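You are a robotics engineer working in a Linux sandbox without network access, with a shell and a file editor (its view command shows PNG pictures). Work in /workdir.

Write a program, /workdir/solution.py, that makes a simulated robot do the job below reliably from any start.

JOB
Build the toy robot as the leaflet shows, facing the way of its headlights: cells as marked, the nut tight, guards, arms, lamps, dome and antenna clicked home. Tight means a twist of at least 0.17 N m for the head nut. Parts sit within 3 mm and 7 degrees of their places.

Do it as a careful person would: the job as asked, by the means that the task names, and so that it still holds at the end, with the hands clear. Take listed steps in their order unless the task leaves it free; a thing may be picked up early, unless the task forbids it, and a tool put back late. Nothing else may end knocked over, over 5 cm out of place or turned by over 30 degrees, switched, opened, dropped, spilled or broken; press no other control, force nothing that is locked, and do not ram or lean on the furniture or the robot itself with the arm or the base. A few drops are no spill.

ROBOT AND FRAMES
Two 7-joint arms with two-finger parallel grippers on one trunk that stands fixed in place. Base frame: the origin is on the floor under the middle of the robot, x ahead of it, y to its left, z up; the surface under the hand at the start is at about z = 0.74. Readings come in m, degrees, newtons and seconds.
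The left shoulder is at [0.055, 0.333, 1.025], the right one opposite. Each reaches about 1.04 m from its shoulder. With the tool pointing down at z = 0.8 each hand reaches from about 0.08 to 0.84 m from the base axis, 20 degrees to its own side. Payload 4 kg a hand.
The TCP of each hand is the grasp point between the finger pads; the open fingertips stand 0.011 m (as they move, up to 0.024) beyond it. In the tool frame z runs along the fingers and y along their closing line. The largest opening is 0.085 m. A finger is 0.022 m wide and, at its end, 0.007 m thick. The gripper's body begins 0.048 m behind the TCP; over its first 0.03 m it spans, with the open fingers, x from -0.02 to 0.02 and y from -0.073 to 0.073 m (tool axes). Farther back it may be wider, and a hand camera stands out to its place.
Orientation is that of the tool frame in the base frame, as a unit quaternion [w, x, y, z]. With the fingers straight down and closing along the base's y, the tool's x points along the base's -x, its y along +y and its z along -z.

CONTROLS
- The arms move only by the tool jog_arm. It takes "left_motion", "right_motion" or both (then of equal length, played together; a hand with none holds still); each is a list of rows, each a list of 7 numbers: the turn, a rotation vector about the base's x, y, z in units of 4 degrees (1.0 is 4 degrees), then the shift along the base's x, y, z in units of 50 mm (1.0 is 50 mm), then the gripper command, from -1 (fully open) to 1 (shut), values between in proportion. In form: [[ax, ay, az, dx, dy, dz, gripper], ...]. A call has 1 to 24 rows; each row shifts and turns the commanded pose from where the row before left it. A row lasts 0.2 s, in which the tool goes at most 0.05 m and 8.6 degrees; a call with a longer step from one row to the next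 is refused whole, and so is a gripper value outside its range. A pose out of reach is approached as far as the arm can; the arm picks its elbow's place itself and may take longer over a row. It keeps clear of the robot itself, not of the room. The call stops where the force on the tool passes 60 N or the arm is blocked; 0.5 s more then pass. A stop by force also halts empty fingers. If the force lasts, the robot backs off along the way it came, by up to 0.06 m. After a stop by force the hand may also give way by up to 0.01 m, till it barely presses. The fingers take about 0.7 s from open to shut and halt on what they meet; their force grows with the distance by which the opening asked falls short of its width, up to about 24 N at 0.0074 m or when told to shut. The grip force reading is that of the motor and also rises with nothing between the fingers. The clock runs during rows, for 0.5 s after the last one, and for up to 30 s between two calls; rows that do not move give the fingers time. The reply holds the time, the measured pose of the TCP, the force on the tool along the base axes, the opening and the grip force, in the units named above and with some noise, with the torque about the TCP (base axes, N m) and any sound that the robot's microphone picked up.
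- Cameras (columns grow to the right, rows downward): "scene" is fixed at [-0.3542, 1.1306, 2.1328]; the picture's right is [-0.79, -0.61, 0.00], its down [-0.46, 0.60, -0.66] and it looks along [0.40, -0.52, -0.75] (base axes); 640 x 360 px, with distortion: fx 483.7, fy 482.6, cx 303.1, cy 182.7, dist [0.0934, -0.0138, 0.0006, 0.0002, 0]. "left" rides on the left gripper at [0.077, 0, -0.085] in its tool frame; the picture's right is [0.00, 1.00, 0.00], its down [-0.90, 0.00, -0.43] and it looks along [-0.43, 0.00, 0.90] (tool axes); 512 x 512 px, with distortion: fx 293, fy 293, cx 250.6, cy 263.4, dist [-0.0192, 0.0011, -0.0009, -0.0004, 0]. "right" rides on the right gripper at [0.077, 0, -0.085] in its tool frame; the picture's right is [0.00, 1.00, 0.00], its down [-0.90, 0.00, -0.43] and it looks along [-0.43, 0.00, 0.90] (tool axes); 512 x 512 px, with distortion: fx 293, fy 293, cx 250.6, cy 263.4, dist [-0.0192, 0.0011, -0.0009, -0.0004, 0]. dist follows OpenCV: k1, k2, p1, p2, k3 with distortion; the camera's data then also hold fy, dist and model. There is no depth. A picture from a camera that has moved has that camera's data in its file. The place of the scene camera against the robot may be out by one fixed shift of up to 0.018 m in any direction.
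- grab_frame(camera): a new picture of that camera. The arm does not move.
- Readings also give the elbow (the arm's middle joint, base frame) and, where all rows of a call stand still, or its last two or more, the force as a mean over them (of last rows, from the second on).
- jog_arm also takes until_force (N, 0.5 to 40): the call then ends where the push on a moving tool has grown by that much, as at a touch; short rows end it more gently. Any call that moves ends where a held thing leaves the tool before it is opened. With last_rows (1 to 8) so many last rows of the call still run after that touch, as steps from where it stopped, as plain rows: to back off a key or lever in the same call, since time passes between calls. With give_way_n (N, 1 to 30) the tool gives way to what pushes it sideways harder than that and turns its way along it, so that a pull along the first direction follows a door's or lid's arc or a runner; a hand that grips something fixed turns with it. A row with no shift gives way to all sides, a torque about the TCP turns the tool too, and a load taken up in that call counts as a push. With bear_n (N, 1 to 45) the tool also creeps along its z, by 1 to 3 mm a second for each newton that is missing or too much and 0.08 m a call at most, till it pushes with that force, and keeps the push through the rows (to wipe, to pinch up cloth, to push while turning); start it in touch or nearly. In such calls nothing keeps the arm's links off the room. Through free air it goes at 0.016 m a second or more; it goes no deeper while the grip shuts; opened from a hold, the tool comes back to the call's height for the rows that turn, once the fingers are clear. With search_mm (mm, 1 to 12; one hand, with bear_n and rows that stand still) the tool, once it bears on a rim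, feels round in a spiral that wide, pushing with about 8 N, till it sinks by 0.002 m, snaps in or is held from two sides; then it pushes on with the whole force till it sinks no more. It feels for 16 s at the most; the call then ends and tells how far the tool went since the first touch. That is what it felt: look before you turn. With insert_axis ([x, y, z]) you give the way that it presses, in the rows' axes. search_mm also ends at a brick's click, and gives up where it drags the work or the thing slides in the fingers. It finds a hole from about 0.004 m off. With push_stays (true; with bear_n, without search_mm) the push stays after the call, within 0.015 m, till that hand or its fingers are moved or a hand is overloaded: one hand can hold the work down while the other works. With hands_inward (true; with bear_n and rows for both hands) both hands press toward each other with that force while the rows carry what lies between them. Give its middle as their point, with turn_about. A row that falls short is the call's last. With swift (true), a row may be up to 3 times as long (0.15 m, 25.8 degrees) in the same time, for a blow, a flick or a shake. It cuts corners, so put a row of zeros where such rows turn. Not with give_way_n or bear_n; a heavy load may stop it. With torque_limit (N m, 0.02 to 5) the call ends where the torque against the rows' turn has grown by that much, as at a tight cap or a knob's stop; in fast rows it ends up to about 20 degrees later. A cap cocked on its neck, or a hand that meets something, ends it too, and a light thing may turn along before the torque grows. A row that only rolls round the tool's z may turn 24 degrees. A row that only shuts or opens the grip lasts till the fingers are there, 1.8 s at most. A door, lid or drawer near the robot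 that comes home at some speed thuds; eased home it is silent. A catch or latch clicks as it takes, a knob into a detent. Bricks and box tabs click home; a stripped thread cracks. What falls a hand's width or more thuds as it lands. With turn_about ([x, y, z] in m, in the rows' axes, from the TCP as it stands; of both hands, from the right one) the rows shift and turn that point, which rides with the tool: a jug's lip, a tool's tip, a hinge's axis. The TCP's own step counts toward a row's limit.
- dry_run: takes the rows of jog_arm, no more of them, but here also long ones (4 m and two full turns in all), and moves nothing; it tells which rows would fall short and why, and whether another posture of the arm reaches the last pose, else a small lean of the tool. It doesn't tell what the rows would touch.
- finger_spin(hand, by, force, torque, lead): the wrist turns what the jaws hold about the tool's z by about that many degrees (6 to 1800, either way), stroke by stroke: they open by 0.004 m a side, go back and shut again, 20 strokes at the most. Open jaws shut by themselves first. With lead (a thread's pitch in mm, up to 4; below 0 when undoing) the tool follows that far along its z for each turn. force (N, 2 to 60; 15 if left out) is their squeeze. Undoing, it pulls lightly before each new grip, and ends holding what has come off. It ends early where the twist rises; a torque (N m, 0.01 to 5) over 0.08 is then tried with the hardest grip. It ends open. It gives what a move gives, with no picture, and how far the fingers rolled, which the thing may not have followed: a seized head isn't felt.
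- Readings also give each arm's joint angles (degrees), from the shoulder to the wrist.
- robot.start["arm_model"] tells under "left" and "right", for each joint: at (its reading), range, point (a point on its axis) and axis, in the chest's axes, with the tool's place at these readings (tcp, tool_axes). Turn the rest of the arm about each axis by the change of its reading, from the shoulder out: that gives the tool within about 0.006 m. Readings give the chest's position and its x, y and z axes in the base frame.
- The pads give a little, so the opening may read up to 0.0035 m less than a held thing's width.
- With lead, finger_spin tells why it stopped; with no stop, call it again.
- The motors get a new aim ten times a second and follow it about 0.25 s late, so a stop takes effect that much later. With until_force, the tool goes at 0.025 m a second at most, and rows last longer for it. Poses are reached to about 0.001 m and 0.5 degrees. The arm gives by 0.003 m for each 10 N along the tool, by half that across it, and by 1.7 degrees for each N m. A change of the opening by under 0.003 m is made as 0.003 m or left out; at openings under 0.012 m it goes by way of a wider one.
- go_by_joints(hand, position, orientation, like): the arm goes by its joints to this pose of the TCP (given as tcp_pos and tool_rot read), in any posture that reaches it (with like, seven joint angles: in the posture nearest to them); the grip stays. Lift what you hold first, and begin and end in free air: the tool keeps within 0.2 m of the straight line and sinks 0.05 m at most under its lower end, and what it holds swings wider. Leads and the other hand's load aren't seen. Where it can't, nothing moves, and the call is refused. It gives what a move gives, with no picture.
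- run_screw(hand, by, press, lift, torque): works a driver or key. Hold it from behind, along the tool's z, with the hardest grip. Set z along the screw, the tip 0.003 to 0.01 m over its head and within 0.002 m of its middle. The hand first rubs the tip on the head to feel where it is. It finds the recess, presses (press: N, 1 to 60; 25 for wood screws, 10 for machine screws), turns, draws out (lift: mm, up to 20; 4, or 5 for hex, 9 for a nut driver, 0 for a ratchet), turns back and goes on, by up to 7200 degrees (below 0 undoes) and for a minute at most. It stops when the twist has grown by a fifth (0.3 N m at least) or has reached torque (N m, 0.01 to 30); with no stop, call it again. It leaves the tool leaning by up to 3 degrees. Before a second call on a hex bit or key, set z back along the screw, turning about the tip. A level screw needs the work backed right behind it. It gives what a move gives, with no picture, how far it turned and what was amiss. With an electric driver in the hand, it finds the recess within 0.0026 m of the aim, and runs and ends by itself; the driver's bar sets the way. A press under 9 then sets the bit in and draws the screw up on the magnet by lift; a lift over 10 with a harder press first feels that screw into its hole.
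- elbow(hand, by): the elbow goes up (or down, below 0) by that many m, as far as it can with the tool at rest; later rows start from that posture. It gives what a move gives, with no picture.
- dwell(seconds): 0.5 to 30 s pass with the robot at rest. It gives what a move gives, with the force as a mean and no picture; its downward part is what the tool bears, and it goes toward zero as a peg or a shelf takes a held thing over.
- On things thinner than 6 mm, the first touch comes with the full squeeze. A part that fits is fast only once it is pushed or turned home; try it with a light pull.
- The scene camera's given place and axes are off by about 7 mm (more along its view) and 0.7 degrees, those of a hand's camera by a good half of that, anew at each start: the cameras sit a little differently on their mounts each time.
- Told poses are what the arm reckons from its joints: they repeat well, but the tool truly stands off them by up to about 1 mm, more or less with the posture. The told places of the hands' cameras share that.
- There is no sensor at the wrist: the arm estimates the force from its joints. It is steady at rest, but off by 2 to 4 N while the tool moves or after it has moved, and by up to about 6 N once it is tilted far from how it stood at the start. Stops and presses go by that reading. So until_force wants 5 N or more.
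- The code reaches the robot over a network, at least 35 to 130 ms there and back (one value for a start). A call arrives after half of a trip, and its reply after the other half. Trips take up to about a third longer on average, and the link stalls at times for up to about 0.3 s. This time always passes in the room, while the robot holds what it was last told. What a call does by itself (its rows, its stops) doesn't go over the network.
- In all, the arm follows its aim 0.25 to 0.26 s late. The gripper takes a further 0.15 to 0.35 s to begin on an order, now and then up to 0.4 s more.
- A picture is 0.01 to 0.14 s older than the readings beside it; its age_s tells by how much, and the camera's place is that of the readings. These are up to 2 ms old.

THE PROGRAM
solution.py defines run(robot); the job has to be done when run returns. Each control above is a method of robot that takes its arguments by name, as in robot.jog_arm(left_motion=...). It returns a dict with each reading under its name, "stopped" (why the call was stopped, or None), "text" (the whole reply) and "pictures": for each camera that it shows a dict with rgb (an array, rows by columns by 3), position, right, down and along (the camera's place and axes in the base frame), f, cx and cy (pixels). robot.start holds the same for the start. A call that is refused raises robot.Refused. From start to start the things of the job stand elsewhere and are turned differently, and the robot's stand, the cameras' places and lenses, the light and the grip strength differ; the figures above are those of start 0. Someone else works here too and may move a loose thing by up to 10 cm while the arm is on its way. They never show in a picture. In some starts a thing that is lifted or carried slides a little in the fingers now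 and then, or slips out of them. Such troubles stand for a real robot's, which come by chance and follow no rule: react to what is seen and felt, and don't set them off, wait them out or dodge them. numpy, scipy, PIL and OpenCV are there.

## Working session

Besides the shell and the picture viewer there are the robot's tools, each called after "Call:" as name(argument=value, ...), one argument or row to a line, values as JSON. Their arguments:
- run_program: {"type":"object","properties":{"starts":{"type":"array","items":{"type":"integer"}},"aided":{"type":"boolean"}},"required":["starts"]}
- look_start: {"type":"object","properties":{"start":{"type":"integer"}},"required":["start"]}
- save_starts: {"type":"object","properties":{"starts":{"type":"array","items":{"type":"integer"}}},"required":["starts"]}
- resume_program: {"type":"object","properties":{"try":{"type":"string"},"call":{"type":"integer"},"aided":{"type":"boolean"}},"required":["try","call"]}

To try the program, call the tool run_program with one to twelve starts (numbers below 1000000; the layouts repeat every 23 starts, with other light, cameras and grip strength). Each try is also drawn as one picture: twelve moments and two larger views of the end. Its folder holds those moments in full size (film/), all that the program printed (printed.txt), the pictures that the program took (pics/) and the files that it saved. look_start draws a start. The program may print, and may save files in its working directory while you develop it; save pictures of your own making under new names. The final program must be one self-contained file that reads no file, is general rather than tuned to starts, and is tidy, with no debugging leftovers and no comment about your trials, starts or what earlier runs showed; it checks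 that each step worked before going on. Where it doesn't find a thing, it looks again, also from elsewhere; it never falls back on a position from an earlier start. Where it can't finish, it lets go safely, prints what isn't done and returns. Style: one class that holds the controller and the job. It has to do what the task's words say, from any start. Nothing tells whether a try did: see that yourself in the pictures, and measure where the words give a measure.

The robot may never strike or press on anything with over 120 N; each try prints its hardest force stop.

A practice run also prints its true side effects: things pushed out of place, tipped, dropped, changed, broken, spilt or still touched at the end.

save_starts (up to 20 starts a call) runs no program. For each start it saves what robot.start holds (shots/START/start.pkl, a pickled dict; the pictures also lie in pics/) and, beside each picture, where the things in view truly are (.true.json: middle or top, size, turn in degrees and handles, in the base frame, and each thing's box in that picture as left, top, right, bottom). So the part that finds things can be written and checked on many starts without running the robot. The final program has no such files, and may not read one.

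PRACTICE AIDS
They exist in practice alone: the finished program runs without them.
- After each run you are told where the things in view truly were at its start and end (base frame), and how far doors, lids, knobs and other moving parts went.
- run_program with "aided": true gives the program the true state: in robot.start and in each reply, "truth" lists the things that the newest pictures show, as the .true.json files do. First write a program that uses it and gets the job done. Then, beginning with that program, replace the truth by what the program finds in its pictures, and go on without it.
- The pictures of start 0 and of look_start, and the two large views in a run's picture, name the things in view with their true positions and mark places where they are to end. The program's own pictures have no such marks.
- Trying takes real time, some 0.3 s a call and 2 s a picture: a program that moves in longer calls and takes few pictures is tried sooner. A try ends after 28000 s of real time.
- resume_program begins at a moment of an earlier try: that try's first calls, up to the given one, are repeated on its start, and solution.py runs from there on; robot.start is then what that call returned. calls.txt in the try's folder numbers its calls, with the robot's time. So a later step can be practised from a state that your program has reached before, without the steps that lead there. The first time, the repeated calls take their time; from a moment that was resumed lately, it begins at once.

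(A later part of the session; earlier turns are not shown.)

```bash
cd /workdir; cat src/i_room.py
```

```text
# ---------------------------------------------------------------- room for the arms

RELIEF_STEP, RELIEF_LOW, RELIEF_SIZE = 1.5 * MM, np.array([-0.05, -0.8]), (760, 1150)
MARGINS = ((1.5, 0.8), (4.5, 1.8), (9.0, 2.5), (18.0, 6.0))
FINGER_FINES, BODY_FINES = (np.inf, 0.7, 0.2, 0.0), (np.inf, np.inf, 0.8, 0.3)
PARKS = {"left": pose((0.40, 0.57, 1.09), downward(-150)), "right": pose((0.44, -0.30, 1.09), downward(180))}
VIAS = np.array([pose((x, y, z), downward(180)) for x in (0.3, 0.42, 0.56) for y in np.arange(-0.25, 0.56, 0.16) for z in (0.96, 1.1)])


def relief_cells(points):
    cells = ((points[..., :2] - RELIEF_LOW.astype(np.float32)) / RELIEF_STEP + 0.5).astype(np.int32)
    return np.ravel_multi_index((cells[..., 0], cells[..., 1]), RELIEF_SIZE, mode="clip")


def room_round(mat, bodies, joints, **rules):
    """The height of all that stands about, once for each margin (sideways, upwards) of the hand and once for the
    arm's links, and the places of the two arms. The rules are the floor under which a hand doesn't travel, the spots
    that are barred to a hand, and whether a hand is laden, and so has to keep away from the bench's edge."""
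    heights = np.full(RELIEF_SIZE, TABLE_TOP, np.float32)
    pixels = lambda corners: np.int32((moved(mat, np.c_[corners, np.zeros(4)])[:, 1::-1] - RELIEF_LOW[::-1]) / RELIEF_STEP + 0.5)
    wall = oblong(1.5, 0.5) - (0, 0.5 - BENCH[0, 1])
    cv2.fillConvexPoly(heights, pixels(oblong(*MAT_HALF) * MM), MAT_TOP)
    cv2.fillConvexPoly(heights, pixels(wall), 2.0)
    points = np.concatenate([moved(T, shape.cloud) for shape, T in bodies])
    np.maximum.at(heights.reshape(-1), relief_cells(points), points[:, 2].astype(np.float32))
    disc = lambda radius: cv2.getStructuringElement(cv2.MORPH_ELLIPSE, (2 * round(radius * MM / RELIEF_STEP) + 1,) * 2)
    links = cv2.fillConvexPoly(cv2.dilate(heights, np.ones_like(disc(55))) + 0.055, pixels(wall + (0, 0.11)), 2.0)
    return Record(layers=[cv2.dilate(heights, disc(sideways)) + upwards * MM for sideways, upwards in MARGINS], links=links,
                  mat=mat, arms={hand: skeleton(hand, joints[hand])[0] for hand in HANDS}, **rules)


def strain(room, hand, joints):
    """How awkward postures are; infinite where the arm may not go."""
    points = skeleton(hand, np.nan_to_num(joints))
    spare = np.minimum(joints - JOINT_LOW, JOINT_HIGH - joints) - (0, 0, 0, 3, 0, 4, 0)
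    allowed = (spare.min(1) > 2) & (points[:, 4, 1] < 0.62) & (points[:, 4, 2] > 1.12) & (points[:, 7, 0] > 0.17)
    allowed &= np.all(points[:, 2:7, 2] > room.links.take(relief_cells(points[:, 2:7])), axis=1)
    allowed &= cdist(points.reshape(-1, 3), room.arms[OTHER[hand]]).reshape(len(points), -1).min(1) > 0.16
    cramped = np.sum(np.maximum(1 - spare / (30, 30, 30, 20, 30, 18, 40), 0) ** 2, axis=1)
    wrist = 3 * np.maximum(1 - np.abs(joints[:, 5]) / 30, 0) ** 2 + 2 * np.maximum(1 - spare[:, 5] / 9, 0) ** 2
    return np.where(allowed, cramped + wrist, np.inf)


def reach_cost(room, hand, tools):
    return strain(room, hand, postures(hand, tools))


def hand_boxes(narrow, wide):
    """Boxes (x, y, z ranges in mm, the side of +y) that hold the fingers, and the rest, between two openings."""
    near, far, tip = narrow / MM / 2, wide / MM / 2, finger_tip(narrow) / MM
    fingers = [((-11, 11), (near, far + 6.7), (tip - 37.5, tip)), ((-9, 9), (far + 6, far + 13), (tip - 38, tip - 6))]
    body = [((-19, 19), (near, far + 18), (tip - 60, tip - 38)), ((-14, 14), (far + 18, far + 31), (-60, tip - 44)),
            ((-20, 20), (0, 40), (-98, -48)), ((-14, 14), (40, max(62, far + 31)), (-95, -57)),
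            ((-37, 37), (0, 30), (-180, -95)), ((-55, -37), (0, 15), (-120, -79)), ((37, 97), (0, 15), (-115, -80)),
            ((0, 80), (0, 47), (-158, -135)), ((-44, 44), (0, 44), (-350, -180))]
    return np.array(fingers), np.array(body)


def box_points(boxes, spacings):
    """Points all over the boxes and their mirror images."""
    points = []
    for box, spacing in zip(boxes, spacings):
        grid = np.stack(np.meshgrid(*[np.linspace(*ends, int(np.ptp(ends) / spacing) + 2) for ends in box]), -1).reshape(-1, 3)
        points.append(grid[np.any((grid[..., None] == box) & (box != 0), axis=(1, 2))])
    points = np.concatenate(points)
    return np.float32(np.r_[points, points * (1, -1, 1)] * MM)


@functools.cache
def hand_probes(narrow, wide):
    """Point sets of the hand with their fines; the first sets are few, to refuse most poses quickly."""
    fingers, body = hand_boxes(narrow, wide)
    fingers, body = box_points(fingers, (6, 8)), box_points(body, (13, 14, 14, 14, 16, 14, 14, 18, 32))
    return [(fingers[::7], FINGER_FINES[:1]), (body[::11], BODY_FINES[:2]), (fingers, FINGER_FINES), (body, BODY_FINES)]


def hand_points(*widths):
    """Points of the hand for the openings that span the given ones."""
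    return np.concatenate([points for points, _ in hand_probes(round(min(widths), 3), round(max(widths), 3))[2:]])


def crowding(room, probes, tools):
    """The fines for tool poses that come near to something; infinite where they touch it."""
    cost = np.zeros(len(tools))
    for points, fines in probes:
        alive = np.flatnonzero(np.isfinite(cost))
        for chunk in np.array_split(alive, 1 + len(alive) * len(points) // 200000):
            world = moved(np.float32(tools[chunk]), points)
            cells = relief_cells(world)
            for heights, fine in zip(room.layers, fines):
                cost[chunk] += np.where(np.any(world[..., 2] < heights.take(cells), axis=1), fine, 0)
    return cost


def unobstructed(room, points, tools):
    """Whether points that ride with the tool keep a wide margin at each of its poses, and stay over the floor."""
    world = moved(np.float32(tools), np.float32(points))
    return np.all(world[..., 2] > np.maximum(room.layers[-1].take(relief_cells(world)), room.floor) + 6 * MM, axis=1)


def brink(room, places):
    """The fines for carrying something to places near the bench's edge."""
    return room.laden * np.maximum(1.5 - 12 * inland(room.mat, places), 0)


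def exits(room, hand, tool, points, widest):
    """Poses in the open that lie in a straight line from a tool pose, with their costs; the cheapest first. Upwards
    and backwards the tool may right itself, and brush what it is beside already; no line meets anything else."""
    righting, shares = offset(aligning(tool[:3, 2], -UP), np.eye(4))[3:], np.linspace(0, 1, 25)
    ways = [np.r_[0.24 * direction, part * righting] for direction in (UP, -tool[:3, 2]) for part in (0, 1)]
    ways += [np.r_[0.24 * slope(yaw, descent), 0, 0, 0] for yaw in range(0, 360, 45) for descent in (-55, -15)]
    options = []
    for k, way in enumerate(ways):
        line = np.array([nudged(tool, share * way) for share in shares])
        fines, reach = crowding(room, [(points, (4, 0.4, 0.05))], line), reach_cost(room, hand, line)
        meets = np.cumsum(fines >= 4) > np.cumsum(np.cumprod(fines >= 4) * ((shares == 0) | (k < 4)))
        cost = np.cumsum(fines + 0.03 + 0.3 * np.isinf(reach)) + 0.2 * (k > 0) + np.where(shares > 0, reach, min(reach[0], 2))
        cost += brink(room, line[:, :3, 3])
        free = np.flatnonzero(unobstructed(room, widest, line) & np.isfinite(cost) & ~meets & (shares >= 0.16 * (k > 0)))
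        options += [(cost[i], line[i]) for i in free[:1 if k else None:5]]
    return sorted(options, key=lambda option: option[0])[:8]


def route(room, hand, joints, start, goal, loads):
    """Legs of tool poses: out into the open, across, and in to the goal; None if there is no way. The loads are
    the points that ride with the tool on these three stretches."""
    outs, backs = exits(room, hand, start, *loads[:2]), exits(room, hand, goal, loads[2], loads[1])
    if not outs or not backs:
        return None
    vias = postures(hand, VIAS)
    vias[:, 6] = (joints[6] + postures(hand, goal)[0, 6]) / 2
    vias = vias[np.isfinite(strain(room, hand, vias))]
    nodes = np.nan_to_num(np.r_[[follow(hand, joints, between(start, tool, 0.03))[-1] for _, tool in outs],
                                postures(hand, [tool for _, tool in backs]), vias[unobstructed(room, loads[1], forward(hand, vias)[0])]])
    places = forward(hand, nodes)[0][:, :3, 3]
    weights = cdist(places, places) + cdist(nodes, nodes, "chebyshev") / 300 + 0.2 + 0.5 * brink(room, places)
    tolls = np.add.outer([cost for cost, _ in outs], [cost for cost, _ in backs])

    @functools.cache
    def leg(first, last):
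        tools = sweep(hand, nodes[first], nodes[last])
        if unobstructed(room, loads[1][::2], tools).all():
            track = follow(hand, nodes[first], tools)
            if np.isfinite(strain(room, hand, track)[min(4, len(track) - 1):]).all() and np.abs(track[-1] - nodes[last]).max() < 100:
                return list(tools)
        weights[first, last] = np.inf
        return None

    for _ in range(400):
        lengths, before = dijkstra(weights, indices=range(len(outs)), return_predecessors=True)
        totals = lengths[:, len(outs):len(outs) + len(backs)] + tolls
        if np.isinf(totals.min()):
            break
        out, back = np.unravel_index(np.argmin(totals), totals.shape)
        chain = [len(outs) + back]
        while chain[0] != out:
            chain.insert(0, before[out, chain[0]])
        legs = [leg(first, last) for first, last in zip(chain, chain[1:])]
        if all(legs):
            return [between(start, outs[out][1], 0.014), *legs, between(backs[back][1], goal, 0.012)]
    return None


def hidden(room, tools, points):
    """Whether something stands between points and the camera at tool poses."""
    lines = points[..., None, :] + np.linspace(0.1, 0.9, 17)[:, None] * ((tools @ MOUNT)[..., :3, 3] - points)[..., None, :]
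    return np.any(lines[..., 2] < room.layers[0].take(relief_cells(lines)), axis=-1)


def viewpoints(room, hand, point, distance, directions):
    """Tool poses that show a point from a distance, and what they cost; best when seen along one of the directions."""
    tools = downward(*np.reshape(np.meshgrid(np.arange(0, 360, 15), (0, 12, 24, 36)), (2, -1)))
    sights = (tools @ turn(1, 8) @ MOUNT)[:, :3, 2]
    tools[:, :3, 3] = point - distance * sights - tools[:, :3, :3] @ MOUNT[:3, 3]
    astray = angle(sights[:, None], np.reshape(directions, (-1, 3))).min(1)
    return tools, np.where(unobstructed(room, hand_points(0.085), tools), reach_cost(room, hand, tools) + (astray / 20) ** 2, np.inf)


# ---------------------------------------------------------------- ways to hold a part

def pinch(axis, width, spans, cost=0.0, middle=0.0):
    """Pads that close along an axis on a patch, given by its ranges (mm) along the two other axes."""
    ranges = [*spans[:axis], (middle, middle), *spans[axis:]]
    patch = np.stack(np.meshgrid(*[np.linspace(*ends, int(np.ptp(ends) / 2) + 1) for ends in ranges]), -1).reshape(-1, 3)
    frame = shift(patch.mean(0) * MM) @ (turn(2, 90), np.eye(4), turn(0, 90))[axis]
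    return Record(frame=frame, width=width * MM, patch=moved(inverse(frame), patch * MM), cost=cost)


def rolled(grip, degrees, width, cost):
    """A pinch turned about the part's x axis."""
    return Record(frame=grip.frame @ turn(0, degrees), width=width * MM, patch=grip.patch, cost=cost)


ROUGH = 1.5  # the cost of a pinch that is only good for moving a part on the mat
BELLOWS, FLANKS = pinch(1, 16.9, ((13, 52), (10.6, 10.6))), pinch(1, 23, ((-26, 26), (0, 13)))
LAMP = [pinch(1, 14.4, ((0, 0), (0, 12))), pinch(2, 19.3, ((-4, 4), (-4, 4)), ROUGH, 9.65)]
PINCHES = {
    "guard": [FLANKS, pinch(2, 13, ((-24, 24), (-11, 11)), ROUGH, 6.5)] + [rolled(FLANKS, a, 25.9, ROUGH) for a in (-20, 20)],
    "cell": [pinch(2, 50, ((-9, 9), (-9, 9))), pinch(1, 25.6, ((0, 0), (-23, 23)), ROUGH)],
    "cover": [pinch(0, 66, ((-38, 38), (0, 21))), pinch(2, 34, ((-14, 14), (-14, 14)), ROUGH, 17)],
    "waist ring": [pinch(1, 45.5, ((0, 0), (0, 18))), pinch(2, 17.8, ((-16, 16), (-16, 16)), ROUGH, 8.9)],
    "torso": [pinch(0, 46, ((-34, 34), (51, 68))), pinch(2, 68, ((-22, 22), (-36, 36)), ROUGH, 34)],
    "backpack": [pinch(1, 36, ((-6, 6), (0, 50))), pinch(0, 29, ((-14, 14), (0, 50)), ROUGH, 4.5)],
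    "panel": [pinch(1, 52, ((-2, 2), (38, 54))), pinch(1, 52, ((-2, 2), (4, 22)), ROUGH)],
    "neck ring": [pinch(1, 33.4, ((0, 0), (0, 12))), pinch(2, 12, ((-12, 12), (-12, 12)), ROUGH, 6)],
    "head": [pinch(0, 46, ((-22, 22), (0, 38))), pinch(2, 43.8, ((-12, 12), (-12, 12)), ROUGH, 21.9)],
    "nut": [pinch(1, 24.6, ((0, 0), (4, 17))), pinch(2, 17.3, ((-6, 6), (-6, 6)), ROUGH, 8.65)],
    "arm": [BELLOWS, pinch(1, 17.8, ((54, 73), (1, 10)), 1.9)] + [rolled(BELLOWS, a, 16.9, 1.2) for a in (-90, -68, -45, -22, 22, 45, 68)],
    "claw": [pinch(1, 18, ((-9, 6), (0, 12))), pinch(1, 32, ((22, 22), (0, 12)), ROUGH), pinch(2, 12, ((-9, 30), (-9, 9)), ROUGH, 6),
             pinch(0, 45.3, ((-2, 2), (0, 12)), ROUGH, 13.65)],
    "antenna": [pinch(1, 13.5, ((0, 0), (12, 28))), pinch(1, 10, ((0, 0), (85, 89)), 0.8)],
    "dome": [pinch(1, 41.6, ((0, 0), (0, 21)))],
    "green lamp": LAMP, "red lamp": LAMP}


def openings(width):
    """A roomy and a tight opening of the fingers round a part."""
    return min(width + 11 * MM, 0.085), max(width + 5.5 * MM, 13 * MM)


@functools.cache
def holds(name, index):
    """Tool poses in a part's frame for one of its pinches, and their costs."""
    grip, shape = PINCHES[name][index], SHAPES[name]
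    tip = finger_tip(grip.width)
    fingers, body = hand_boxes(grip.width + 0.6 * MM, grip.width + 2 * MM)
    boxes = np.r_[fingers + [(-1.5, 1.5), (0, 0), (0, 1.5)], body[:7] + [(-4, 4), (-3, 4), (-4, 4)]] * MM
    cloud = shape.cloud[::1 + len(shape.cloud) // 1200]
    tools, costs = [], []
    pitches, flips = range(0, 360, 9), (0, 180)
    if KINDS[name].spins == ROUND:
        pitches, flips = ((0, 7.5), flips) if abs(grip.frame[2, 1]) > 0.5 else (pitches, (0,))
    for pitch, flip in itertools.product(pitches, flips):
        spun = turn(1, pitch) @ turn(2, flip)
        patch = moved(spun.T, grip.patch)[:, ::2]
        step = max(2 * MM, np.ptp(patch[:, 0]) / 14)
        across = step * np.arange(np.ceil((patch[:, 0].min() - 6 * MM) / step), (patch[:, 0].max() + 6 * MM) / step)
        deep = np.arange(patch[:, 1].min() + 3.2 * MM, min(patch[:, 1].max() + 5 * MM, patch[:, 1].min() + 45 * MM), 1.5 * MM)
        tips = np.stack(np.meshgrid(across, deep), -1).reshape(-1, 2)
        inside = np.abs(patch - tips[:, None] + (0, 18.75 * MM))
        cover = np.clip(np.min((11 * MM, 18.75 * MM) - inside, axis=2) / (3.5 * MM), 0, 1)
        size = cover.sum(1) * (2 if np.ptp(grip.patch, axis=0)[::2].min() < 5 * MM else 0.3)
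        tips, cover, size = tips[size > 3], cover[size > 3], size[size > 3]
        centre = cover @ patch / cover.sum(1, keepdims=True)
        lever = np.linalg.norm(centre - moved(inverse(grip.frame @ spun), shape.middle)[::2], axis=1)
        cost = grip.cost + 8 / size + lever / (40 * MM) + (np.abs(centre[:, 0] - tips[:, 0]) / (9 * MM)) ** 2
        if name == "arm":
            cost += 2 * (inverse(grip.frame @ spun)[0, 3] < tips[:, 0])  # the fingers would hide its socket
        if name == "panel":
            cost += spun[0, 0] < -0.3  # the camera would see only its back
        local = moved(inverse(grip.frame @ spun), cloud)
        places = np.c_[tips[:, 0], np.zeros(len(tips)), tips[:, 1] - tip]
        for box in boxes:
            points = local[(np.abs(local[:, 1]) > box[1, 0]) & (np.abs(local[:, 1]) < box[1, 1])]
            x, z = (points[:, k] - places[:, k:k + 1] for k in (0, 2))
            cost[np.any((x > box[0, 0]) & (x < box[0, 1]) & (z > box[2, 0]) & (z < box[2, 1]), axis=1)] = np.inf
        tools += [grip.frame @ spun @ shift(place) for place in places[cost < 4.5]]
        costs += list(cost[cost < 4.5])
    return np.reshape(tools, (-1, 4, 4)), np.array(costs)


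def alike(kind, T):
    """The poses in which a part looks as it does at T; a round one has one with a level y axis."""
    spins = kind.spins
    start = np.degrees(np.arctan2(T[2, 1], T[2, 0])) if spins == ROUND and abs(T[2, 2]) < 0.998 else 0
    return T @ turn(2, start + np.arange(spins) * 360 / spins)


def nearest_alike(kind, T, reference):
    """Of the poses in which a part looks as it does at T, the one nearest to a reference."""
    roll, pitch = heading(inverse(T) @ reference), 360 / kind.spins
    return T @ turn(2, roll if kind.spins == ROUND else pitch * round(roll / pitch))


def backed_off(tool, distance):
    """The tool moved along the direction nearest to up in which open fingers slide off what they held."""
    along = UP - 0.15 * tool[:3, 2] * (abs(tool[2, 1]) > 0.7)
    return shift(distance * unit(along - tool[:3, 1] * (along @ tool[:3, 1]))) @ tool


def lean_cost(up_in_tool):
    lean = np.degrees(np.arccos(np.clip(-up_in_tool, -1, 1)))
    return np.where(lean < 93, 0.35 * np.minimum(lean / 30, (lean / 30) ** 2), np.inf)


def station_costs(room, tools, width, opening, rise):
    """For each hand, the cost of standing at each tool pose and of coming down to it from a height."""
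    flat = tools.reshape(-1, 4, 4)
    cost = lean_cost(flat[:, 2, 2])
    alive = np.flatnonzero(np.isfinite(cost))
    cost[alive] += crowding(room, hand_probes(width, opening), flat[alive])
    alive = np.flatnonzero(np.isfinite(cost))
    costs = np.full((len(HANDS), len(flat)), np.inf)
    for k, hand in enumerate(HANDS if len(alive) else ()):
        costs[k, alive] = cost[alive] + sum(reach_cost(room, hand, shift(up * UP) @ flat[alive]) for up in (0, rise))
    for hand, spot in room.barred:
        costs[HANDS.index(hand)] += 2 * (np.linalg.norm(flat[:, :2, 3] - spot, axis=1) < 0.08)
    return costs.reshape((len(HANDS),) + tools.shape[:-2])


def best_move(part, room, T, goals, fines, rise, exact=None, hands=HANDS):
    """The cheapest way to take a part at T and leave it at one of the goals, which have fines. Holds like those
    that have failed on it cost more. An exact move needs a sure pinch, and one along its axis for the nut; an
    inexact one leaves the sure pinch free."""
    def costs_at(tools, width, rise):
        costs = station_costs(room, tools, width, openings(width)[1], rise)
        costs[[hand not in hands for hand in HANDS]] = np.inf
        for hand, failed in part.shunned:
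            costs[HANDS.index(hand)] += np.exp(-np.sum((tools[..., :3, :3] - failed[:3, :3]) ** 2, axis=(2, 3)) / 0.3)
        return costs

    kind, starts, best = part.kind, alike(part.kind, T), Record(cost=np.inf)
    for index, grip in enumerate(PINCHES[kind.name]):
        if exact == (grip.cost == ROUGH):
            continue
        tools, costs = holds(kind.name, index)
        bound = costs + sum(lean_cost((tools[:, :3, 2] @ places[:, 2, :3].T).min(1)) for places in (starts, goals))
        if exact and kind.name == "nut":
            bound[(tools[:, 2, 2] > -0.999) | (np.abs(tools[:, 0, 3]) > 0.1 * MM)] = np.inf
        for batch in np.array_split(np.argsort(bound), 1 + len(bound) * len(goals) // 1500):
            batch = batch[bound[batch] < min(best.cost - 0.25, 99)]
            put = costs_at(goals @ tools[batch, None], grip.width, rise) + fines - fines.min()
            if exact and kind.name == "antenna":
                put += 1.5 * hidden(room, goals @ tools[batch, None], goals[:, :3, 3] + rise * UP)
            batch, put = batch[np.isfinite(put).any((0, 2))], put[:, np.isfinite(put).any((0, 2))]
            get = costs_at(starts @ tools[batch, None], grip.width, 0.06)
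            total = costs[batch] + get.min(2) + put.min(2)
            if total.min(initial=np.inf) < best.cost:
                k, g = np.unravel_index(np.argmin(total), total.shape)
                best = Record(cost=total[k, g], hand=HANDS[k], width=grip.width, hold=tools[batch[g]],
                              start=starts[np.argmin(get[k, g])], goal=np.argmin(put[k, g]))
    best.cost += fines.min()
    if np.isfinite(best.cost):
        best.goal, (roomy, tight) = goals[best.goal], openings(best.width)
        crowds = [crowding(room, hand_probes(best.width, w), (best.start @ best.hold)[None])[0] for w in (roomy, tight)]
        best.opening = roomy if crowds[0] <= crowds[1] + 0.3 else tight
    return best


def meetings(taker):
    """The poses in which the panel is held out to a hand, which can't take it from the top while it lies flat."""
    return shift(0.5, 0.03, 1.02) @ turn(1, -25) @ turn(2, 90 * SIDE[taker]) @ turn(1, 45) @ turn(2, np.array([0, 180]))


def free_spot(room):
    """A roomy place on the mat that both hands reach well."""
    on_mat = cv2.distanceTransform(np.uint8(np.abs(room.layers[0] - MAT_TOP) < 3 * MM), cv2.DIST_L2, 3)[::4, ::4] * RELIEF_STEP
    space = cv2.distanceTransform(np.uint8(room.layers[0] < MAT_TOP + 3 * MM), cv2.DIST_L2, 3)[::4, ::4] * RELIEF_STEP
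    xy = RELIEF_LOW + RELIEF_STEP * np.moveaxis(np.indices(RELIEF_SIZE)[:, ::4, ::4], 0, -1)
    merit = 3 * np.minimum(on_mat, 0.05) + np.minimum(space, 0.11) - 0.15 * np.linalg.norm(xy - (0.42, 0.05), axis=-1)
    return np.r_[xy[np.unravel_index(np.argmax(merit), merit.shape)], MAT_TOP]


def rights_itself(shape, rest, axis, degrees):
    """Whether a part that is tipped from a rest about one of its axes falls back into it."""
    R = (rest @ turn(axis, np.array([degrees, degrees + 6 * np.sign(degrees)])))[:, 2, :3]
    return np.diff(np.max(R @ (shape.middle - shape.corners).T, axis=1))[0] > 0


def landings(kind, sides, spot, price):
    """Sets of poses in which a part may be let go to rest on one of the sides at a spot, and their fines, which
    include the price of that rest; level ones come first, then tipped ones."""
    for side in sides:
        if kind.name in HOMES and np.ptp(kind.shape.corners @ side[2, :3]) > 0.02:
            continue
        count = 1 if kind.spins == ROUND and abs(side[2, 2]) > 0.5 else 6
        rests = [standing(kind.shape, turn(2, 360 * k / count) @ side, spot) for k in range(count)]
        rests = [(rest, fine) for rest, fine in zip(rests, map(price, rests)) if np.isfinite(fine)]
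        for degrees in (0, 18, 30, 42) if rests else ():
            tips = [turn(axis, a) for axis in (0, 1) for a in (-degrees, degrees) if rights_itself(kind.shape, side, axis, a)]
            options = [(shift(drop * UP) @ standing(kind.shape, variant @ tip, spot), fine + drop / (6 * MM))
                       for rest, fine in rests for variant in (alike(kind, rest)[::2] if kind.spins == ROUND else [rest])
                       for tip in (tips if degrees else [np.eye(4)]) for drop in (0, 3 * MM, 7 * MM)]
            if options:
                yield tuple(map(np.array, zip(*options)))


def side_of(T):
    """The side on which a part at T lies."""
    return min(SIDES, key=lambda side: angle(side[2, :3], T[2, :3]))


def best_stopover(part, room, spot, upright, direct, onward):
    """The cheapest way to set a part down on its upright side at a spot, from where the onward cost is less than the
    direct one; if it can't be stood so, it is brought a step nearer to that."""
    kind, side = part.kind, side_of(part.T)
    choices = [landings(kind, [upright], spot, lambda rest: cost if (cost := onward(rest)) < direct - 1.5 else np.inf)]
    if side is not upright and np.isinf(direct):
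        sides = SIDES[1:2] if kind.spins == ROUND else SIDES[1:5] if side is SIDES[5] else [side] + SIDES[1:5]
        choices.append(landings(kind, sides, spot, lambda rest: min(onward(rest), 8)))
    for goals, fines in itertools.chain(*choices):
        move = best_move(part, room, part.T, goals, fines, 0.06)
        if np.isfinite(move.cost):
            return move
    return Record(cost=np.inf)


def best_press(room, top):
    """The hand and the tool pose in which the shut fingers press best on the origin of a level frame, with their
    tip or with one of its long edges."""
    leans, slides = np.reshape(np.meshgrid((0, -15, 15, -28, 28, -36, 36, -45, 45), (0, -4, 4, -8, 8, -11, 11)), (2, -1))
    contacts = [turn(0, lean) @ shift(slide * MM, -6 * MM * np.sign(lean), -finger_tip(0)) for lean, slide in zip(leans, slides)]
    tools = top @ downward(np.arange(0, 360, 15))[:, None] @ contacts
    costs = station_costs(room, shift(5 * MM * UP) @ tools, 0.0, 0.0, 0.04) + np.abs(leans) / 40 + (slides / 10) ** 2
    k, *best = np.unravel_index(np.argmin(costs), costs.shape)
    return Record(cost=costs.min(), hand=HANDS[k], tool=tools[tuple(best)])


def way_out(room, mat, points):
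    """The short level shift that takes the points of a hemmed-in part best away from what stands round it."""
    ways = [way for way in np.c_[circle(14 * MM, 12), np.zeros(12)] if inland(mat, points.mean(0) + 1.6 * way) > 0]
    rises = lambda way: [heights.take(relief_cells(points + way)) - points[:, 2].min() - 6.5 * MM for heights in room.layers]
    return min(ways, key=lambda way: np.clip(rises(way), 0, 0.01).sum())


# ---------------------------------------------------------------- the leaflet's steps

def fitting(label, name, parent, place, depth, proud=2.5, click=0, slide=0, drop=0, gate=(0, 0), tip=0):
    """A part's seat on its parent, how deep it goes in and how proud of the seat it may stop (mm); at what height to
    press for its click, or if it sticks as it slides; how far it may fall into the seat; from where it must come."""
    swings = name == "arm"
    return Record(label=label, kind=KINDS[name], parent=parent, seat=shift(np.multiply(place, MM)) @ turn(1, tip),
                  depth=depth * MM, proud=proud * MM, click=click > 0, top=(click + slide) * MM,
                  drops=np.unique(np.linspace(0, drop, 4)) * MM, gate=np.r_[gate, 0] * MM, swings=swings,
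                  hover=(depth + 18 + np.hypot(*gate) + 25 * swings) * MM)


STEPS = [
    fitting("left guard", "guard", "base", (0, 57, 40), 8, 4, click=13),
    fitting("right guard", "guard", "base", (0, -57, 40), 8, 4, click=13),
    fitting("right cell", "cell", "base", (0, -23, 41), 12, drop=6, tip=90),
    fitting("left cell", "cell", "base", (0, 23, 41), 12, drop=6, tip=-90),
    fitting("cover", "cover", "base", (0, 0, 40), 178),
    fitting("waist ring", "waist ring", "base", (0, 0, 74), 144),
    fitting("torso", "torso", "base", (0, 0, 92), 126, drop=9),
    fitting("backpack", "backpack", "torso", (-42.5, 0, 12.5), 38, slide=50, gate=(-5, 0)),
    fitting("panel", "panel", "torso", (25.5, 0, 12), 38, slide=54.3, drop=24, gate=(5, 0)),
    fitting("neck ring", "neck ring", "base", (0, 0, 160), 58),
    fitting("head", "head", "base", (0, 0, 172), 46),
    fitting("nut", "nut", "head", (0, 0, 38), 8, 9),
    fitting("left arm", "arm", "torso", (0, 52, 44), 14, 8, click=22, gate=(0, 10)),
    fitting("right arm", "arm", "torso", (0, -52, 44), 14, 8, click=22, gate=(0, -10)),
    fitting("left claw", "claw", "left arm", (64.2, 0, 10), 13),
    fitting("right claw", "claw", "right arm", (64.2, 0, 10), 13),
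    fitting("green lamp", "green lamp", "head", (0, 37, 23.2), 8, 4.5, click=19.3),
    fitting("red lamp", "red lamp", "head", (0, -37, 23.2), 8, 4.5, click=19.3),
    fitting("dome", "dome", "head", (0, 0, 38), 18, 5, click=34),
    fitting("antenna", "antenna", "backpack", (0, 0, 37), 11.5, 5, click=93)]


def seats(step, parent):
    """The poses in which a part may be let go at its step, and their fines."""
    return (np.concatenate([shift(drop * UP) @ alike(step.kind, parent @ step.seat) for drop in step.drops]),
            np.repeat(step.drops, step.kind.spins) / (12 * MM))
```

```bash
cd /workdir; sed -n 1,380p src/j_job.py
```

```text
# ---------------------------------------------------------------- the controller and the job

SURVEY = [("left", (0.45, 0.52), 100), ("right", (0.45, -0.26), -90), ("right", (0.45, -0.02), -90), ("left", (0.45, 0.27), 90)]
SECOND_SURVEY = [("left", (0.36, 0.38), 180), ("left", (0.62, 0.38), -60), ("right", (0.36, -0.12), 180), ("right", (0.62, -0.14), 60)]
# Where to feel for a seat: along the camera's line of sight, across it, and turned.
PECKS = np.array([(0, 0, 0), (0, 0, 0), (1, 0, 1), (-1, 0, -1), (2, 0, 0), (-2, 0, 0), (0, 1, -1), (0, -1, 1), (1, 1, 0),
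                  (-1, -1, 0)]) * (1.1 * MM, 0.9 * MM, 0.015)
PUSHES = (24, 32, 40)
NUT_PITCH, NUT_TORQUE = 1.0, 0.25
TRIES = 12


@functools.lru_cache(8)
def finger_mesh(tenths):
    return mesh(finger_pieces(tenths * 0.1 * MM), 20)


class ToyBuilder:
    """Finds the parts with the hand cameras and fits them in the leaflet's order, checking each one.

    A setback raises RuntimeError; the step is then taken up again from what is seen."""

    def __init__(self, robot):
        self.robot, self.state, self.setbacks = robot, robot.start, (RuntimeError, ValueError, robot.Refused)
        self.orders = dict.fromkeys(HANDS, -1.0)
        self.mounts = dict.fromkeys(HANDS, MOUNT)
        self.biases = {hand: np.zeros(3) for hand in HANDS}
        self.misreadings = {hand: [] for hand in HANDS}
        self.whites = dict.fromkeys(HANDS, np.full(3, 128.0))
        self.mat, self.leaflet, self.barred = shift(0.48, 0.06, MAT_TOP), [], []
        self.parts = [Record(kind=kind, T=None, last=None, home=None, plain=False, shunned=[], views=[], fast=False)
                      for kind in KINDS.values() for _ in range(kind.count)]
        self.toy, self.located, self.held, self.clicked = {"base": self.parts[0]}, False, None, False

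    # ------------------------------------------------------------ moving

    def call(self, control, **arguments):
        """Works a control; tells whether it ran to its end."""
        self.state = getattr(self.robot, control)(**arguments)
        self.clicked |= any(sound in self.state["text"].partition("heard:")[2] for sound in ("snap", "click"))
        if self.held and self.width(self.held.hand) < 0.5 * self.held.width:
            part, self.held = self.held, None
            part.T, part.last = None, (self.tool(part.hand) @ inverse(part.hold))[:3, 3]
            raise RuntimeError("the %s slipped out of the fingers" % part.kind.name)
        stopped = self.state["stopped"]
        if stopped and self.held and control != "dwell":
            self.call("dwell", seconds=0.5)
        return not stopped

    def reading(self, hand):
        w, *xyz = self.state[hand + "_tool_rot"]
        return pose(self.state[hand + "_tcp_pos"], Rotation.from_quat([*xyz, w]).as_matrix())

    def tool(self, hand):
        return shift(self.biases[hand] + np.mean(self.misreadings[hand], axis=0)) @ self.reading(hand)

    def joints(self, hand):
        return np.array(self.state[hand + "_joint angles"], float)

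    def width(self, hand):
        return self.state[hand + "_grip_width"]

    def play(self, hand, steps, **options):
        """Plays steps (a shift and a rotation vector each) as rows; tells whether nothing stopped the hand."""
        rows = []
        for step in np.reshape(steps, (-1, 6)):
            count = 1 + int(max(np.linalg.norm(step[:3]) / 0.049, np.degrees(np.linalg.norm(step[3:])) / 8.5))
            rows += [[*np.degrees(step[3:]) / 4 / count, *step[:3] / 0.05 / count, self.orders[hand]]] * count
        return all(self.call("jog_arm", **{hand + "_motion": rows[k:k + 24]}, **options) for k in range(0, len(rows), 24))

    def jog(self, hand, poses):
        return self.play(hand, list(map(offset, poses, [self.tool(hand), *poses])))

    def glide(self, hand, goal, stride=0.01):
        return self.jog(hand, between(self.tool(hand), goal, stride))

    def creep(self, hand, goal, stride=0.005, force=8):
        """A straight, slow move that ends at a touch."""
        count = 1 + int(max(np.divide(apart(goal, self.tool(hand)), (stride, 4))))
        return self.play(hand, [offset(goal, self.tool(hand)) / count] * count, until_force=force)

    def settle(self, hand, goal):
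        """Takes out what the arm is still off its goal."""
        for _ in range(3):
            if np.any(np.greater(apart(goal, self.tool(hand)), (0.3 * MM, 0.3))):
                self.glide(hand, goal, 0.005)

    def push(self, hand, force, wobble=0.0):
        """Bears down on what is under the hand, circling a little if that brings no click."""
        self.play(hand, np.zeros((10, 6)), bear_n=force, insert_axis=[0, 0, -1])
        if wobble and not self.clicked:
            ring = np.r_[np.zeros((1, 2)), circle(wobble, 8), np.zeros((1, 2))]
            self.play(hand, np.c_[np.diff(ring, axis=0), np.zeros((9, 4))], bear_n=force, insert_axis=[0, 0, -1])

    def order(self, hand, opening):
        self.orders[hand] = float(np.clip(1 - 2 * opening / 0.085, -1, 1))

    def grip(self, hand, opening):
        self.order(hand, opening)
        self.play(hand, np.zeros(6))

    def back_off(self, hand, distance):
        """Draws the open fingers off what is between them, as far as the arm reaches well."""
        ways = [backed_off(self.tool(hand), share * distance) for share in (1, 0.8, 0.6, 0.4)]
        self.glide(hand, ways[np.argmax(np.r_[postures(hand, ways[:-1])[:, 3] > 14, True])], 0.008)

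    def raise_elbow(self, hand):
        if abs(swivel(hand, self.joints(hand))) > 12:
            self.call("elbow", hand=hand, by=0.3)

    def untangle(self, hand, room, loads):
        """Takes a hand out into the open and up, and from there its arm into the usual posture, by its joints."""
        for _, tool in exits(room, hand, self.tool(hand), *loads[:2])[:1]:
            self.glide(hand, tool, 0.014)
        self.glide(hand, shift(max(1.09 - self.tool(hand)[2, 3], 0) * UP) @ self.tool(hand), 0.02)
        if self.tool(hand)[2, 3] > 1.0:
            goal = pose((0.42, 0.07 + 0.22 * SIDE[hand], 1.15), downward(180))
            with contextlib.suppress(self.robot.Refused):
                self.call("go_by_joints", hand=hand, position=goal[:3, 3].tolist(), like=postures(hand, goal)[0].tolist(),
                          orientation=np.roll(Rotation.from_matrix(goal[:3, :3]).as_quat(), 1).tolist())

    def travel(self, hand, goal, opening=0.085):
        """Goes to a pose in free air, round what stands between; tells whether it got there. An empty hand takes on
        the opening on its way."""
        self.raise_elbow(hand)
        holding = self.held and self.held.hand == hand
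        widths = self.width(hand), self.width(hand) if holding else opening
        loads = [hand_points(widths[0]), hand_points(*widths), hand_points(widths[1])]
        if holding:
            loads = [np.r_[points, moved(inverse(self.held.hold), self.held.kind.shape.cloud[::7])] for points in loads]
        room, astray = self.room(self.held, parked=False), np.abs(self.joints(hand) - postures(hand, self.tool(hand))).max()
        plan = lambda: route(room, hand, self.joints(hand), self.tool(hand), goal, loads)
        legs = None if astray > 120 else plan()
        if not legs and astray > 25:
            self.untangle(hand, room, loads)
            legs = plan()
        for k, leg in enumerate(legs or ()):
            if k == 1 and not holding:
                self.order(hand, opening)
            if k > 1:
                self.raise_elbow(hand)
            if apart(leg[-1], self.tool(hand))[0] > 0.5 * MM or len(leg) > 1 or k == 1:
                if not self.jog(hand, leg) or apart(leg[-1], self.tool(hand))[0] > 0.02:
                    return False
        return bool(legs) and np.all(np.less(apart(goal, self.tool(hand)), (8 * MM, 5)))

    def parked(self, hand):
        return apart(self.tool(hand), PARKS[hand])[0] < 0.01

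    def park(self, hand):
        return any(self.parked(hand) or self.travel(hand, PARKS[hand]) for _ in range(3))

    def reach(self, hand, goal, opening=0.085):
        """Parks the other hand and takes this one to a pose from which it sets to work."""
        if not (self.park(OTHER[hand]) and self.travel(hand, relaxed(hand, goal), opening)):
            self.barred.append((hand, goal[:2, 3]))
            raise RuntimeError("the %s hand found no way" % hand)

    # ------------------------------------------------------------ seeing

    def bodies(self, *but):
        parts = [part for part in self.parts if part.T is not None and not any(part is other for other in but)]
        return self.leaflet + [(STANDS, self.mat)] + [(part.kind.shape, part.T) for part in parts]

    def loose(self, kind):
        return [p for p in self.parts if p.kind is kind and not any(p is other for other in self.toy.values())]

    def room(self, *but, parked=True):
        joints = {hand: postures(hand, PARKS[hand]) if parked else self.joints(hand) for hand in HANDS}
        floor = MAT_TOP + (0.06 if self.located else 0.27)
        return room_round(self.mat, self.bodies(*but), joints, floor=floor, barred=self.barred, laden=bool(self.held))

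    def view_of(self, hand, picture):
        matrix = np.array([[picture["f"], 0, picture["cx"]], [0, picture["fy"], picture["cy"]], [0, 0, 1]])
        warp = cv2.initUndistortRectifyMap(matrix, np.array(picture["dist"]), None, matrix, picture["rgb"].shape[1::-1], cv2.CV_32FC1)
        axes = Rotation.from_matrix(np.transpose([picture[k] for k in ("right", "down", "along")])).as_matrix()
        told = pose(picture["position"], axes) @ inverse(MOUNT)
        self.misreadings[hand].append(told[:3, 3] - self.reading(hand)[:3, 3])
        tool = shift(self.biases[hand]) @ told
        view = Record(image=cv2.remap(picture["rgb"], *warp, cv2.INTER_CUBIC, borderMode=cv2.BORDER_REPLICATE),
                      focal=matrix.diagonal()[:2], centre=matrix[:2, 2], hand=hand, told=told, tool=tool,
                      camera=tool @ self.mounts[hand], fingers=finger_mesh(round(self.width(hand) / MM * 10)),
                      white=self.whites[hand], slack=0.4 * MM, play=np.zeros(7))
        view.tones = colour_index(view, view.image).astype(np.int32)
        return view

    def look(self, hand):
        self.call("dwell", seconds=0.5)
        return self.view_of(hand, self.robot.grab_frame(camera=hand)["pictures"][hand])

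    def look_at(self, point, distance, directions, hands=HANDS):
        """A list with a view of the point, along one of the directions if possible; empty if no hand gets there."""
        room = self.room()
        options = [(cost + 0.5 * (not self.parked(OTHER[hand])), hand, tool)
                   for hand in hands for tool, cost in zip(*viewpoints(room, hand, point, distance, directions))]
        for cost, hand, tool in sorted(options, key=lambda option: option[0])[:4]:
            if np.isfinite(cost) and self.park(OTHER[hand]) and self.travel(hand, tool):
                return [self.look(hand)]
        return []

    def look_round(self, places):
        """Views of the bench from above."""
        views = []
        for hand, (x, y), yaw in places:
            if abs(y - self.tool(OTHER[hand])[1, 3]) < 0.35:
                self.park(OTHER[hand])
            if self.travel(hand, pose((x, y, 1.06), downward(yaw))):
                views.append(self.look(hand))
        return views

    def whiten(self, views):
        for hand in HANDS:
            self.whites[hand] = whiteness([view for view in views if view.hand == hand])
        for view in views:
            view.white = self.whites[view.hand]
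            view.tones = colour_index(view, view.image).astype(np.int32)

    def take_bearings(self):
        """Finds the mat, the leaflet and the base, and calibrates the cameras on them; gives the views."""
        base, self.located = self.toy["base"], False
        views = [self.look(hand) for hand in HANDS] + self.look_round(SURVEY)
        self.whiten(views)
        self.mounts, self.biases = calibrate(views, [], (28, 20, 12, 6, 3))
        self.mat = find_mat(views).T
        self.leaflet = list(itertools.product((LEAFLET, LEAFLET_FOOT), [find_leaflet(views, self.mat).T]))
        if not self.find(base, views, SIDES[:1]) and not self.find(base, views + self.look_round(SECOND_SURVEY), SIDES[:1]):
            raise RuntimeError("the base was not found")
        self.located = True
        for hand, yaw, descent in (("left", 60, 72), ("left", 5, 55), ("right", -5, 55), ("right", -60, 72)):
            views += self.look_at(moved(base.T, (0, 0, 0.05)), 0.34, slope(yaw, descent), [hand])
        self.whiten(views)
        mark = Record(shape=base.kind.shape)
        mark.T, mark.prior = footing(base.T, self.mat, 0.02, 5, 0.14)
        self.mounts, self.biases = calibrate(views, [mark], (8, 6, 4, 3, 2, 1.5))
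        fits = [judged(mark.shape, mark.T, certainty(0.001, 0.3), [view], [], (2,)) for view in views[2:]]
        if any(found.seen > 200 and found.merit < 0.5 for found in fits):
            raise RuntimeError("the base has not stayed where it was")
        base.T, base.views = mark.T, views
        self.mat = fit(MAT, self.mat, certainty((0.01, 0.01, 1e-4), (0.02, 0.02, 2)), views, self.bodies(), (3, 2)).T
        return views

    def survey(self):
        """Finds all the parts afresh."""
        for part in self.parts:
            part.T = None
        base, views = self.toy["base"], self.take_bearings()
        missing = [part for part in self.parts[1:] if not self.find(part, views, part.kind.common)]
        if missing:
            views = views + self.look_round(SECOND_SURVEY)
        for part in missing:
            self.find(part, views, part.kind.sides)
        base.plain = twin_proof(base.kind, base.T, views, self.bodies(base)) > 2
        self.study(base)
        return True

    def find(self, part, views, sides):
        """Searches views for a part; gives the merit of the find, or zero."""
        found = search(part.kind, views, self.bodies(part), self.mat, sides)
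        part.T, part.plain, part.views = found.T if found.merit > 0.55 else None, found.lead > 1, views
        return found.merit * (part.T is not None)

    def recover(self, part):
        """Looks for a lost part: round the place where it was last, all over the bench, then behind the toy."""
        near = lambda point, yaws: sum((self.look_at(np.r_[point[:2], MAT_TOP], 0.33, slope(yaw, 66)) for yaw in yaws), [])
        views, foot = [], self.toy["base"].T[:3, 3]
        spots = [home[:3, 3] for home in stand_of(part.kind, self.mat)] if part.last is None else [part.last]
        for more in (lambda: sum((near(spot, (-70, 70)) for spot in spots), []), lambda: self.look_round(SURVEY),
                     lambda: self.look_round(SECOND_SURVEY), lambda: near(foot + (0.09, 0, 0), (-110, 110))):
            views = views + more()
            if views and self.find(part, views, part.kind.sides) > 0.8:
                break
        if part.T is None:
            raise RuntimeError("the %s was not found" % part.kind.name)

    def inspect(self, part, view):
        """Refines a loose part's pose with a close view; earlier views count as long as that one bears them out."""
        kind, others = part.kind, self.bodies(part)
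        middle = moved(part.T, kind.shape.middle)
        views = [view] + sorted(part.views, key=lambda old: np.linalg.norm(old.camera[:3, 3] - middle))[:5]
        for old in views[1:]:
            old.slack = 1.5 * MM
        mark_free(views, others, self.mat)
        found = borne = identify(kind, middle, [view], others, self.mat, kind.sides, [part.T])
        if part.views:
            joint = identify(kind, middle, views, others, self.mat, kind.sides, [part.T, found.T])
            rival = judged(kind.shape, joint.T, joint.information, [view], others, (2, 1.5))
            found, borne, views = (joint, rival, views) if lead_of(found, [rival]) < 1.5 else (found, found, [view])
        if borne.merit < (0.5 if borne.score > 0 else 0.7):
            part.T, part.last = None, middle
            raise RuntimeError("the %s is not where it was" % kind.name)
        part.plain = found.lead > 1 or part.plain and len(views) > 1 and difference(kind, found.T, part.T) < 30
        if kind.name == "panel" and found.T[2, 0] < -0.7:  # its back doesn't show which edge is its top
            found.T, part.plain = min(found.T @ PANEL_TURNS, key=lambda T: apart(T, part.T)[1]), found.merit > 0.9
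        part.T, part.views = nearest_alike(kind, found.T, part.T), views

    def study(self, part):
        """Looks at a loose part from more sides until it is plain which way it lies."""
        shape = part.kind.shape
        axis = part.T[:3, 0 if abs(part.T[2, 2]) > 0.7 else 2]
        for turns in (0, 90, 45) if part.kind.name in TWINS else (90, 0):
            if not part.plain:
                sights = [slope(bearing(axis) + turns + back, 50) for back in (0, 180)]
                for view in self.look_at(moved(part.T, shape.middle), 0.2 + shape.radius, sights):
                    self.inspect(part, view)

    def assembly(self):
        """The toy as one shape, and the bodies round it."""
        origin, parts = inverse(self.toy["base"].T), self.toy.values()
        return joined([(part.kind.shape, origin @ part.T) for part in parts]), self.bodies(*parts)

    def place_toy(self, T):
        change, self.located = T @ inverse(self.toy["base"].T), True
        for part in self.toy.values():
            part.T = change @ part.T

    def locate(self):
        """Searches the bench for the toy, if that was lost."""
        views = []
        for places in (SURVEY, SECOND_SURVEY):
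            if not self.located:
                views += self.look_round(places)
                whole, others = self.assembly()
                found = search(Record(**{**vars(KINDS["base"]), "shape": whole}), views, others, self.mat, SIDES[:1])
                if found.merit > 0.2 and (found := pushed_toy(whole, found.T, self.mat, views, others)).merit > 0.55:
                    self.place_toy(found.T)
        if not self.located:
            raise RuntimeError("the toy was not found")

    def track(self, view, parent):
        """Brings the toy's pose, and that of one of its parts, into line with a view."""
        base, (whole, others), view.slack = self.toy["base"], self.assembly(), 0.05 * MM
        found = judged(whole, *footing(base.T, self.mat, 0.002, 0.5), [view], others, (6, 3, 2, 1.5))
        if found.merit < 0.7:
            other = pushed_toy(whole, base.T, self.mat, [view], others)
            found = other if lead_of(other, [found]) > 2 else found
        if found.merit < 0.35 and found.seen > 100:
            self.located = False
            raise RuntimeError("the toy is not where it was")
        self.place_toy(found.T)
        if parent is not base:
            found = fit(parent.kind.shape, parent.T, certainty(0.0005, (0.4, 0.4, 1.5)), [view], self.bodies(parent), (3, 2, 1.5))
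            if found.match > 0.3:
                parent.T = found.T

    def regard_held(self, view, doubt=False):
        """Measures how the part sits in the fingers; in doubt, it may have swung."""
        part, view.slack = self.held, 0.05 * MM
        found = in_fingers(part.kind.shape, part.hold, part.width, view, self.bodies(part), doubt)
        part.T = found.T if found.merit > 0.4 else view.tool @ inverse(part.hold)
        part.hold = inverse(part.T) @ view.tool
        if found.merit <= 0.4 and found.seen > 60:
            raise RuntimeError("the %s is not seen in the fingers" % part.kind.name)

    def measure(self, step, views):
        """Where the views show the part of a step, at or over its seat."""
        part = self.toy[step.label]
        seat = nearest_alike(step.kind, self.toy[step.parent].T @ step.seat, part.T)
        return on_seat(step.kind.shape, seat, step.depth, (3 + 1.5 * part.fast) * MM, views, self.bodies(part))

    def check(self, step, part, views):
        """Measures a part that was let go on the toy, with more looks if need be; tells whether it sits in its seat."""
        seat, found = self.toy[step.parent].T @ step.seat, Record(merit=0)
        for yaw in (None, 50, -50):
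            if yaw is not None:
                middle = moved(seat, step.kind.shape.middle)
                inward = (self.toy["base"].T[:3, 3] - middle)[:2]
                views = views + self.look_at(middle, 0.23, slope(yaw + bearing(inward) * (np.linalg.norm(inward) > 0.01), 45))
            if views:
                self.track(views[-1], self.toy[step.parent])
                found = self.measure(step, views)
                if found.merit > 0.6 and found.evidence > 40 and (found.lead > 1 or step.click and found.home):
                    break
        if found.merit < 0.4:
            del self.toy[step.label]
            part.T, part.last = None, seat[:3, 3]
            raise RuntimeError("the %s is not on the toy" % step.label)
        seat = nearest_alike(step.kind, self.toy[step.parent].T @ step.seat, part.T)
        part.T = fit(step.kind.shape, seat, certainty(0.0006, (0.5, 0.5, 2)), views, self.bodies(part), (3, 2, 1.5)).T if found.home else found.T
```

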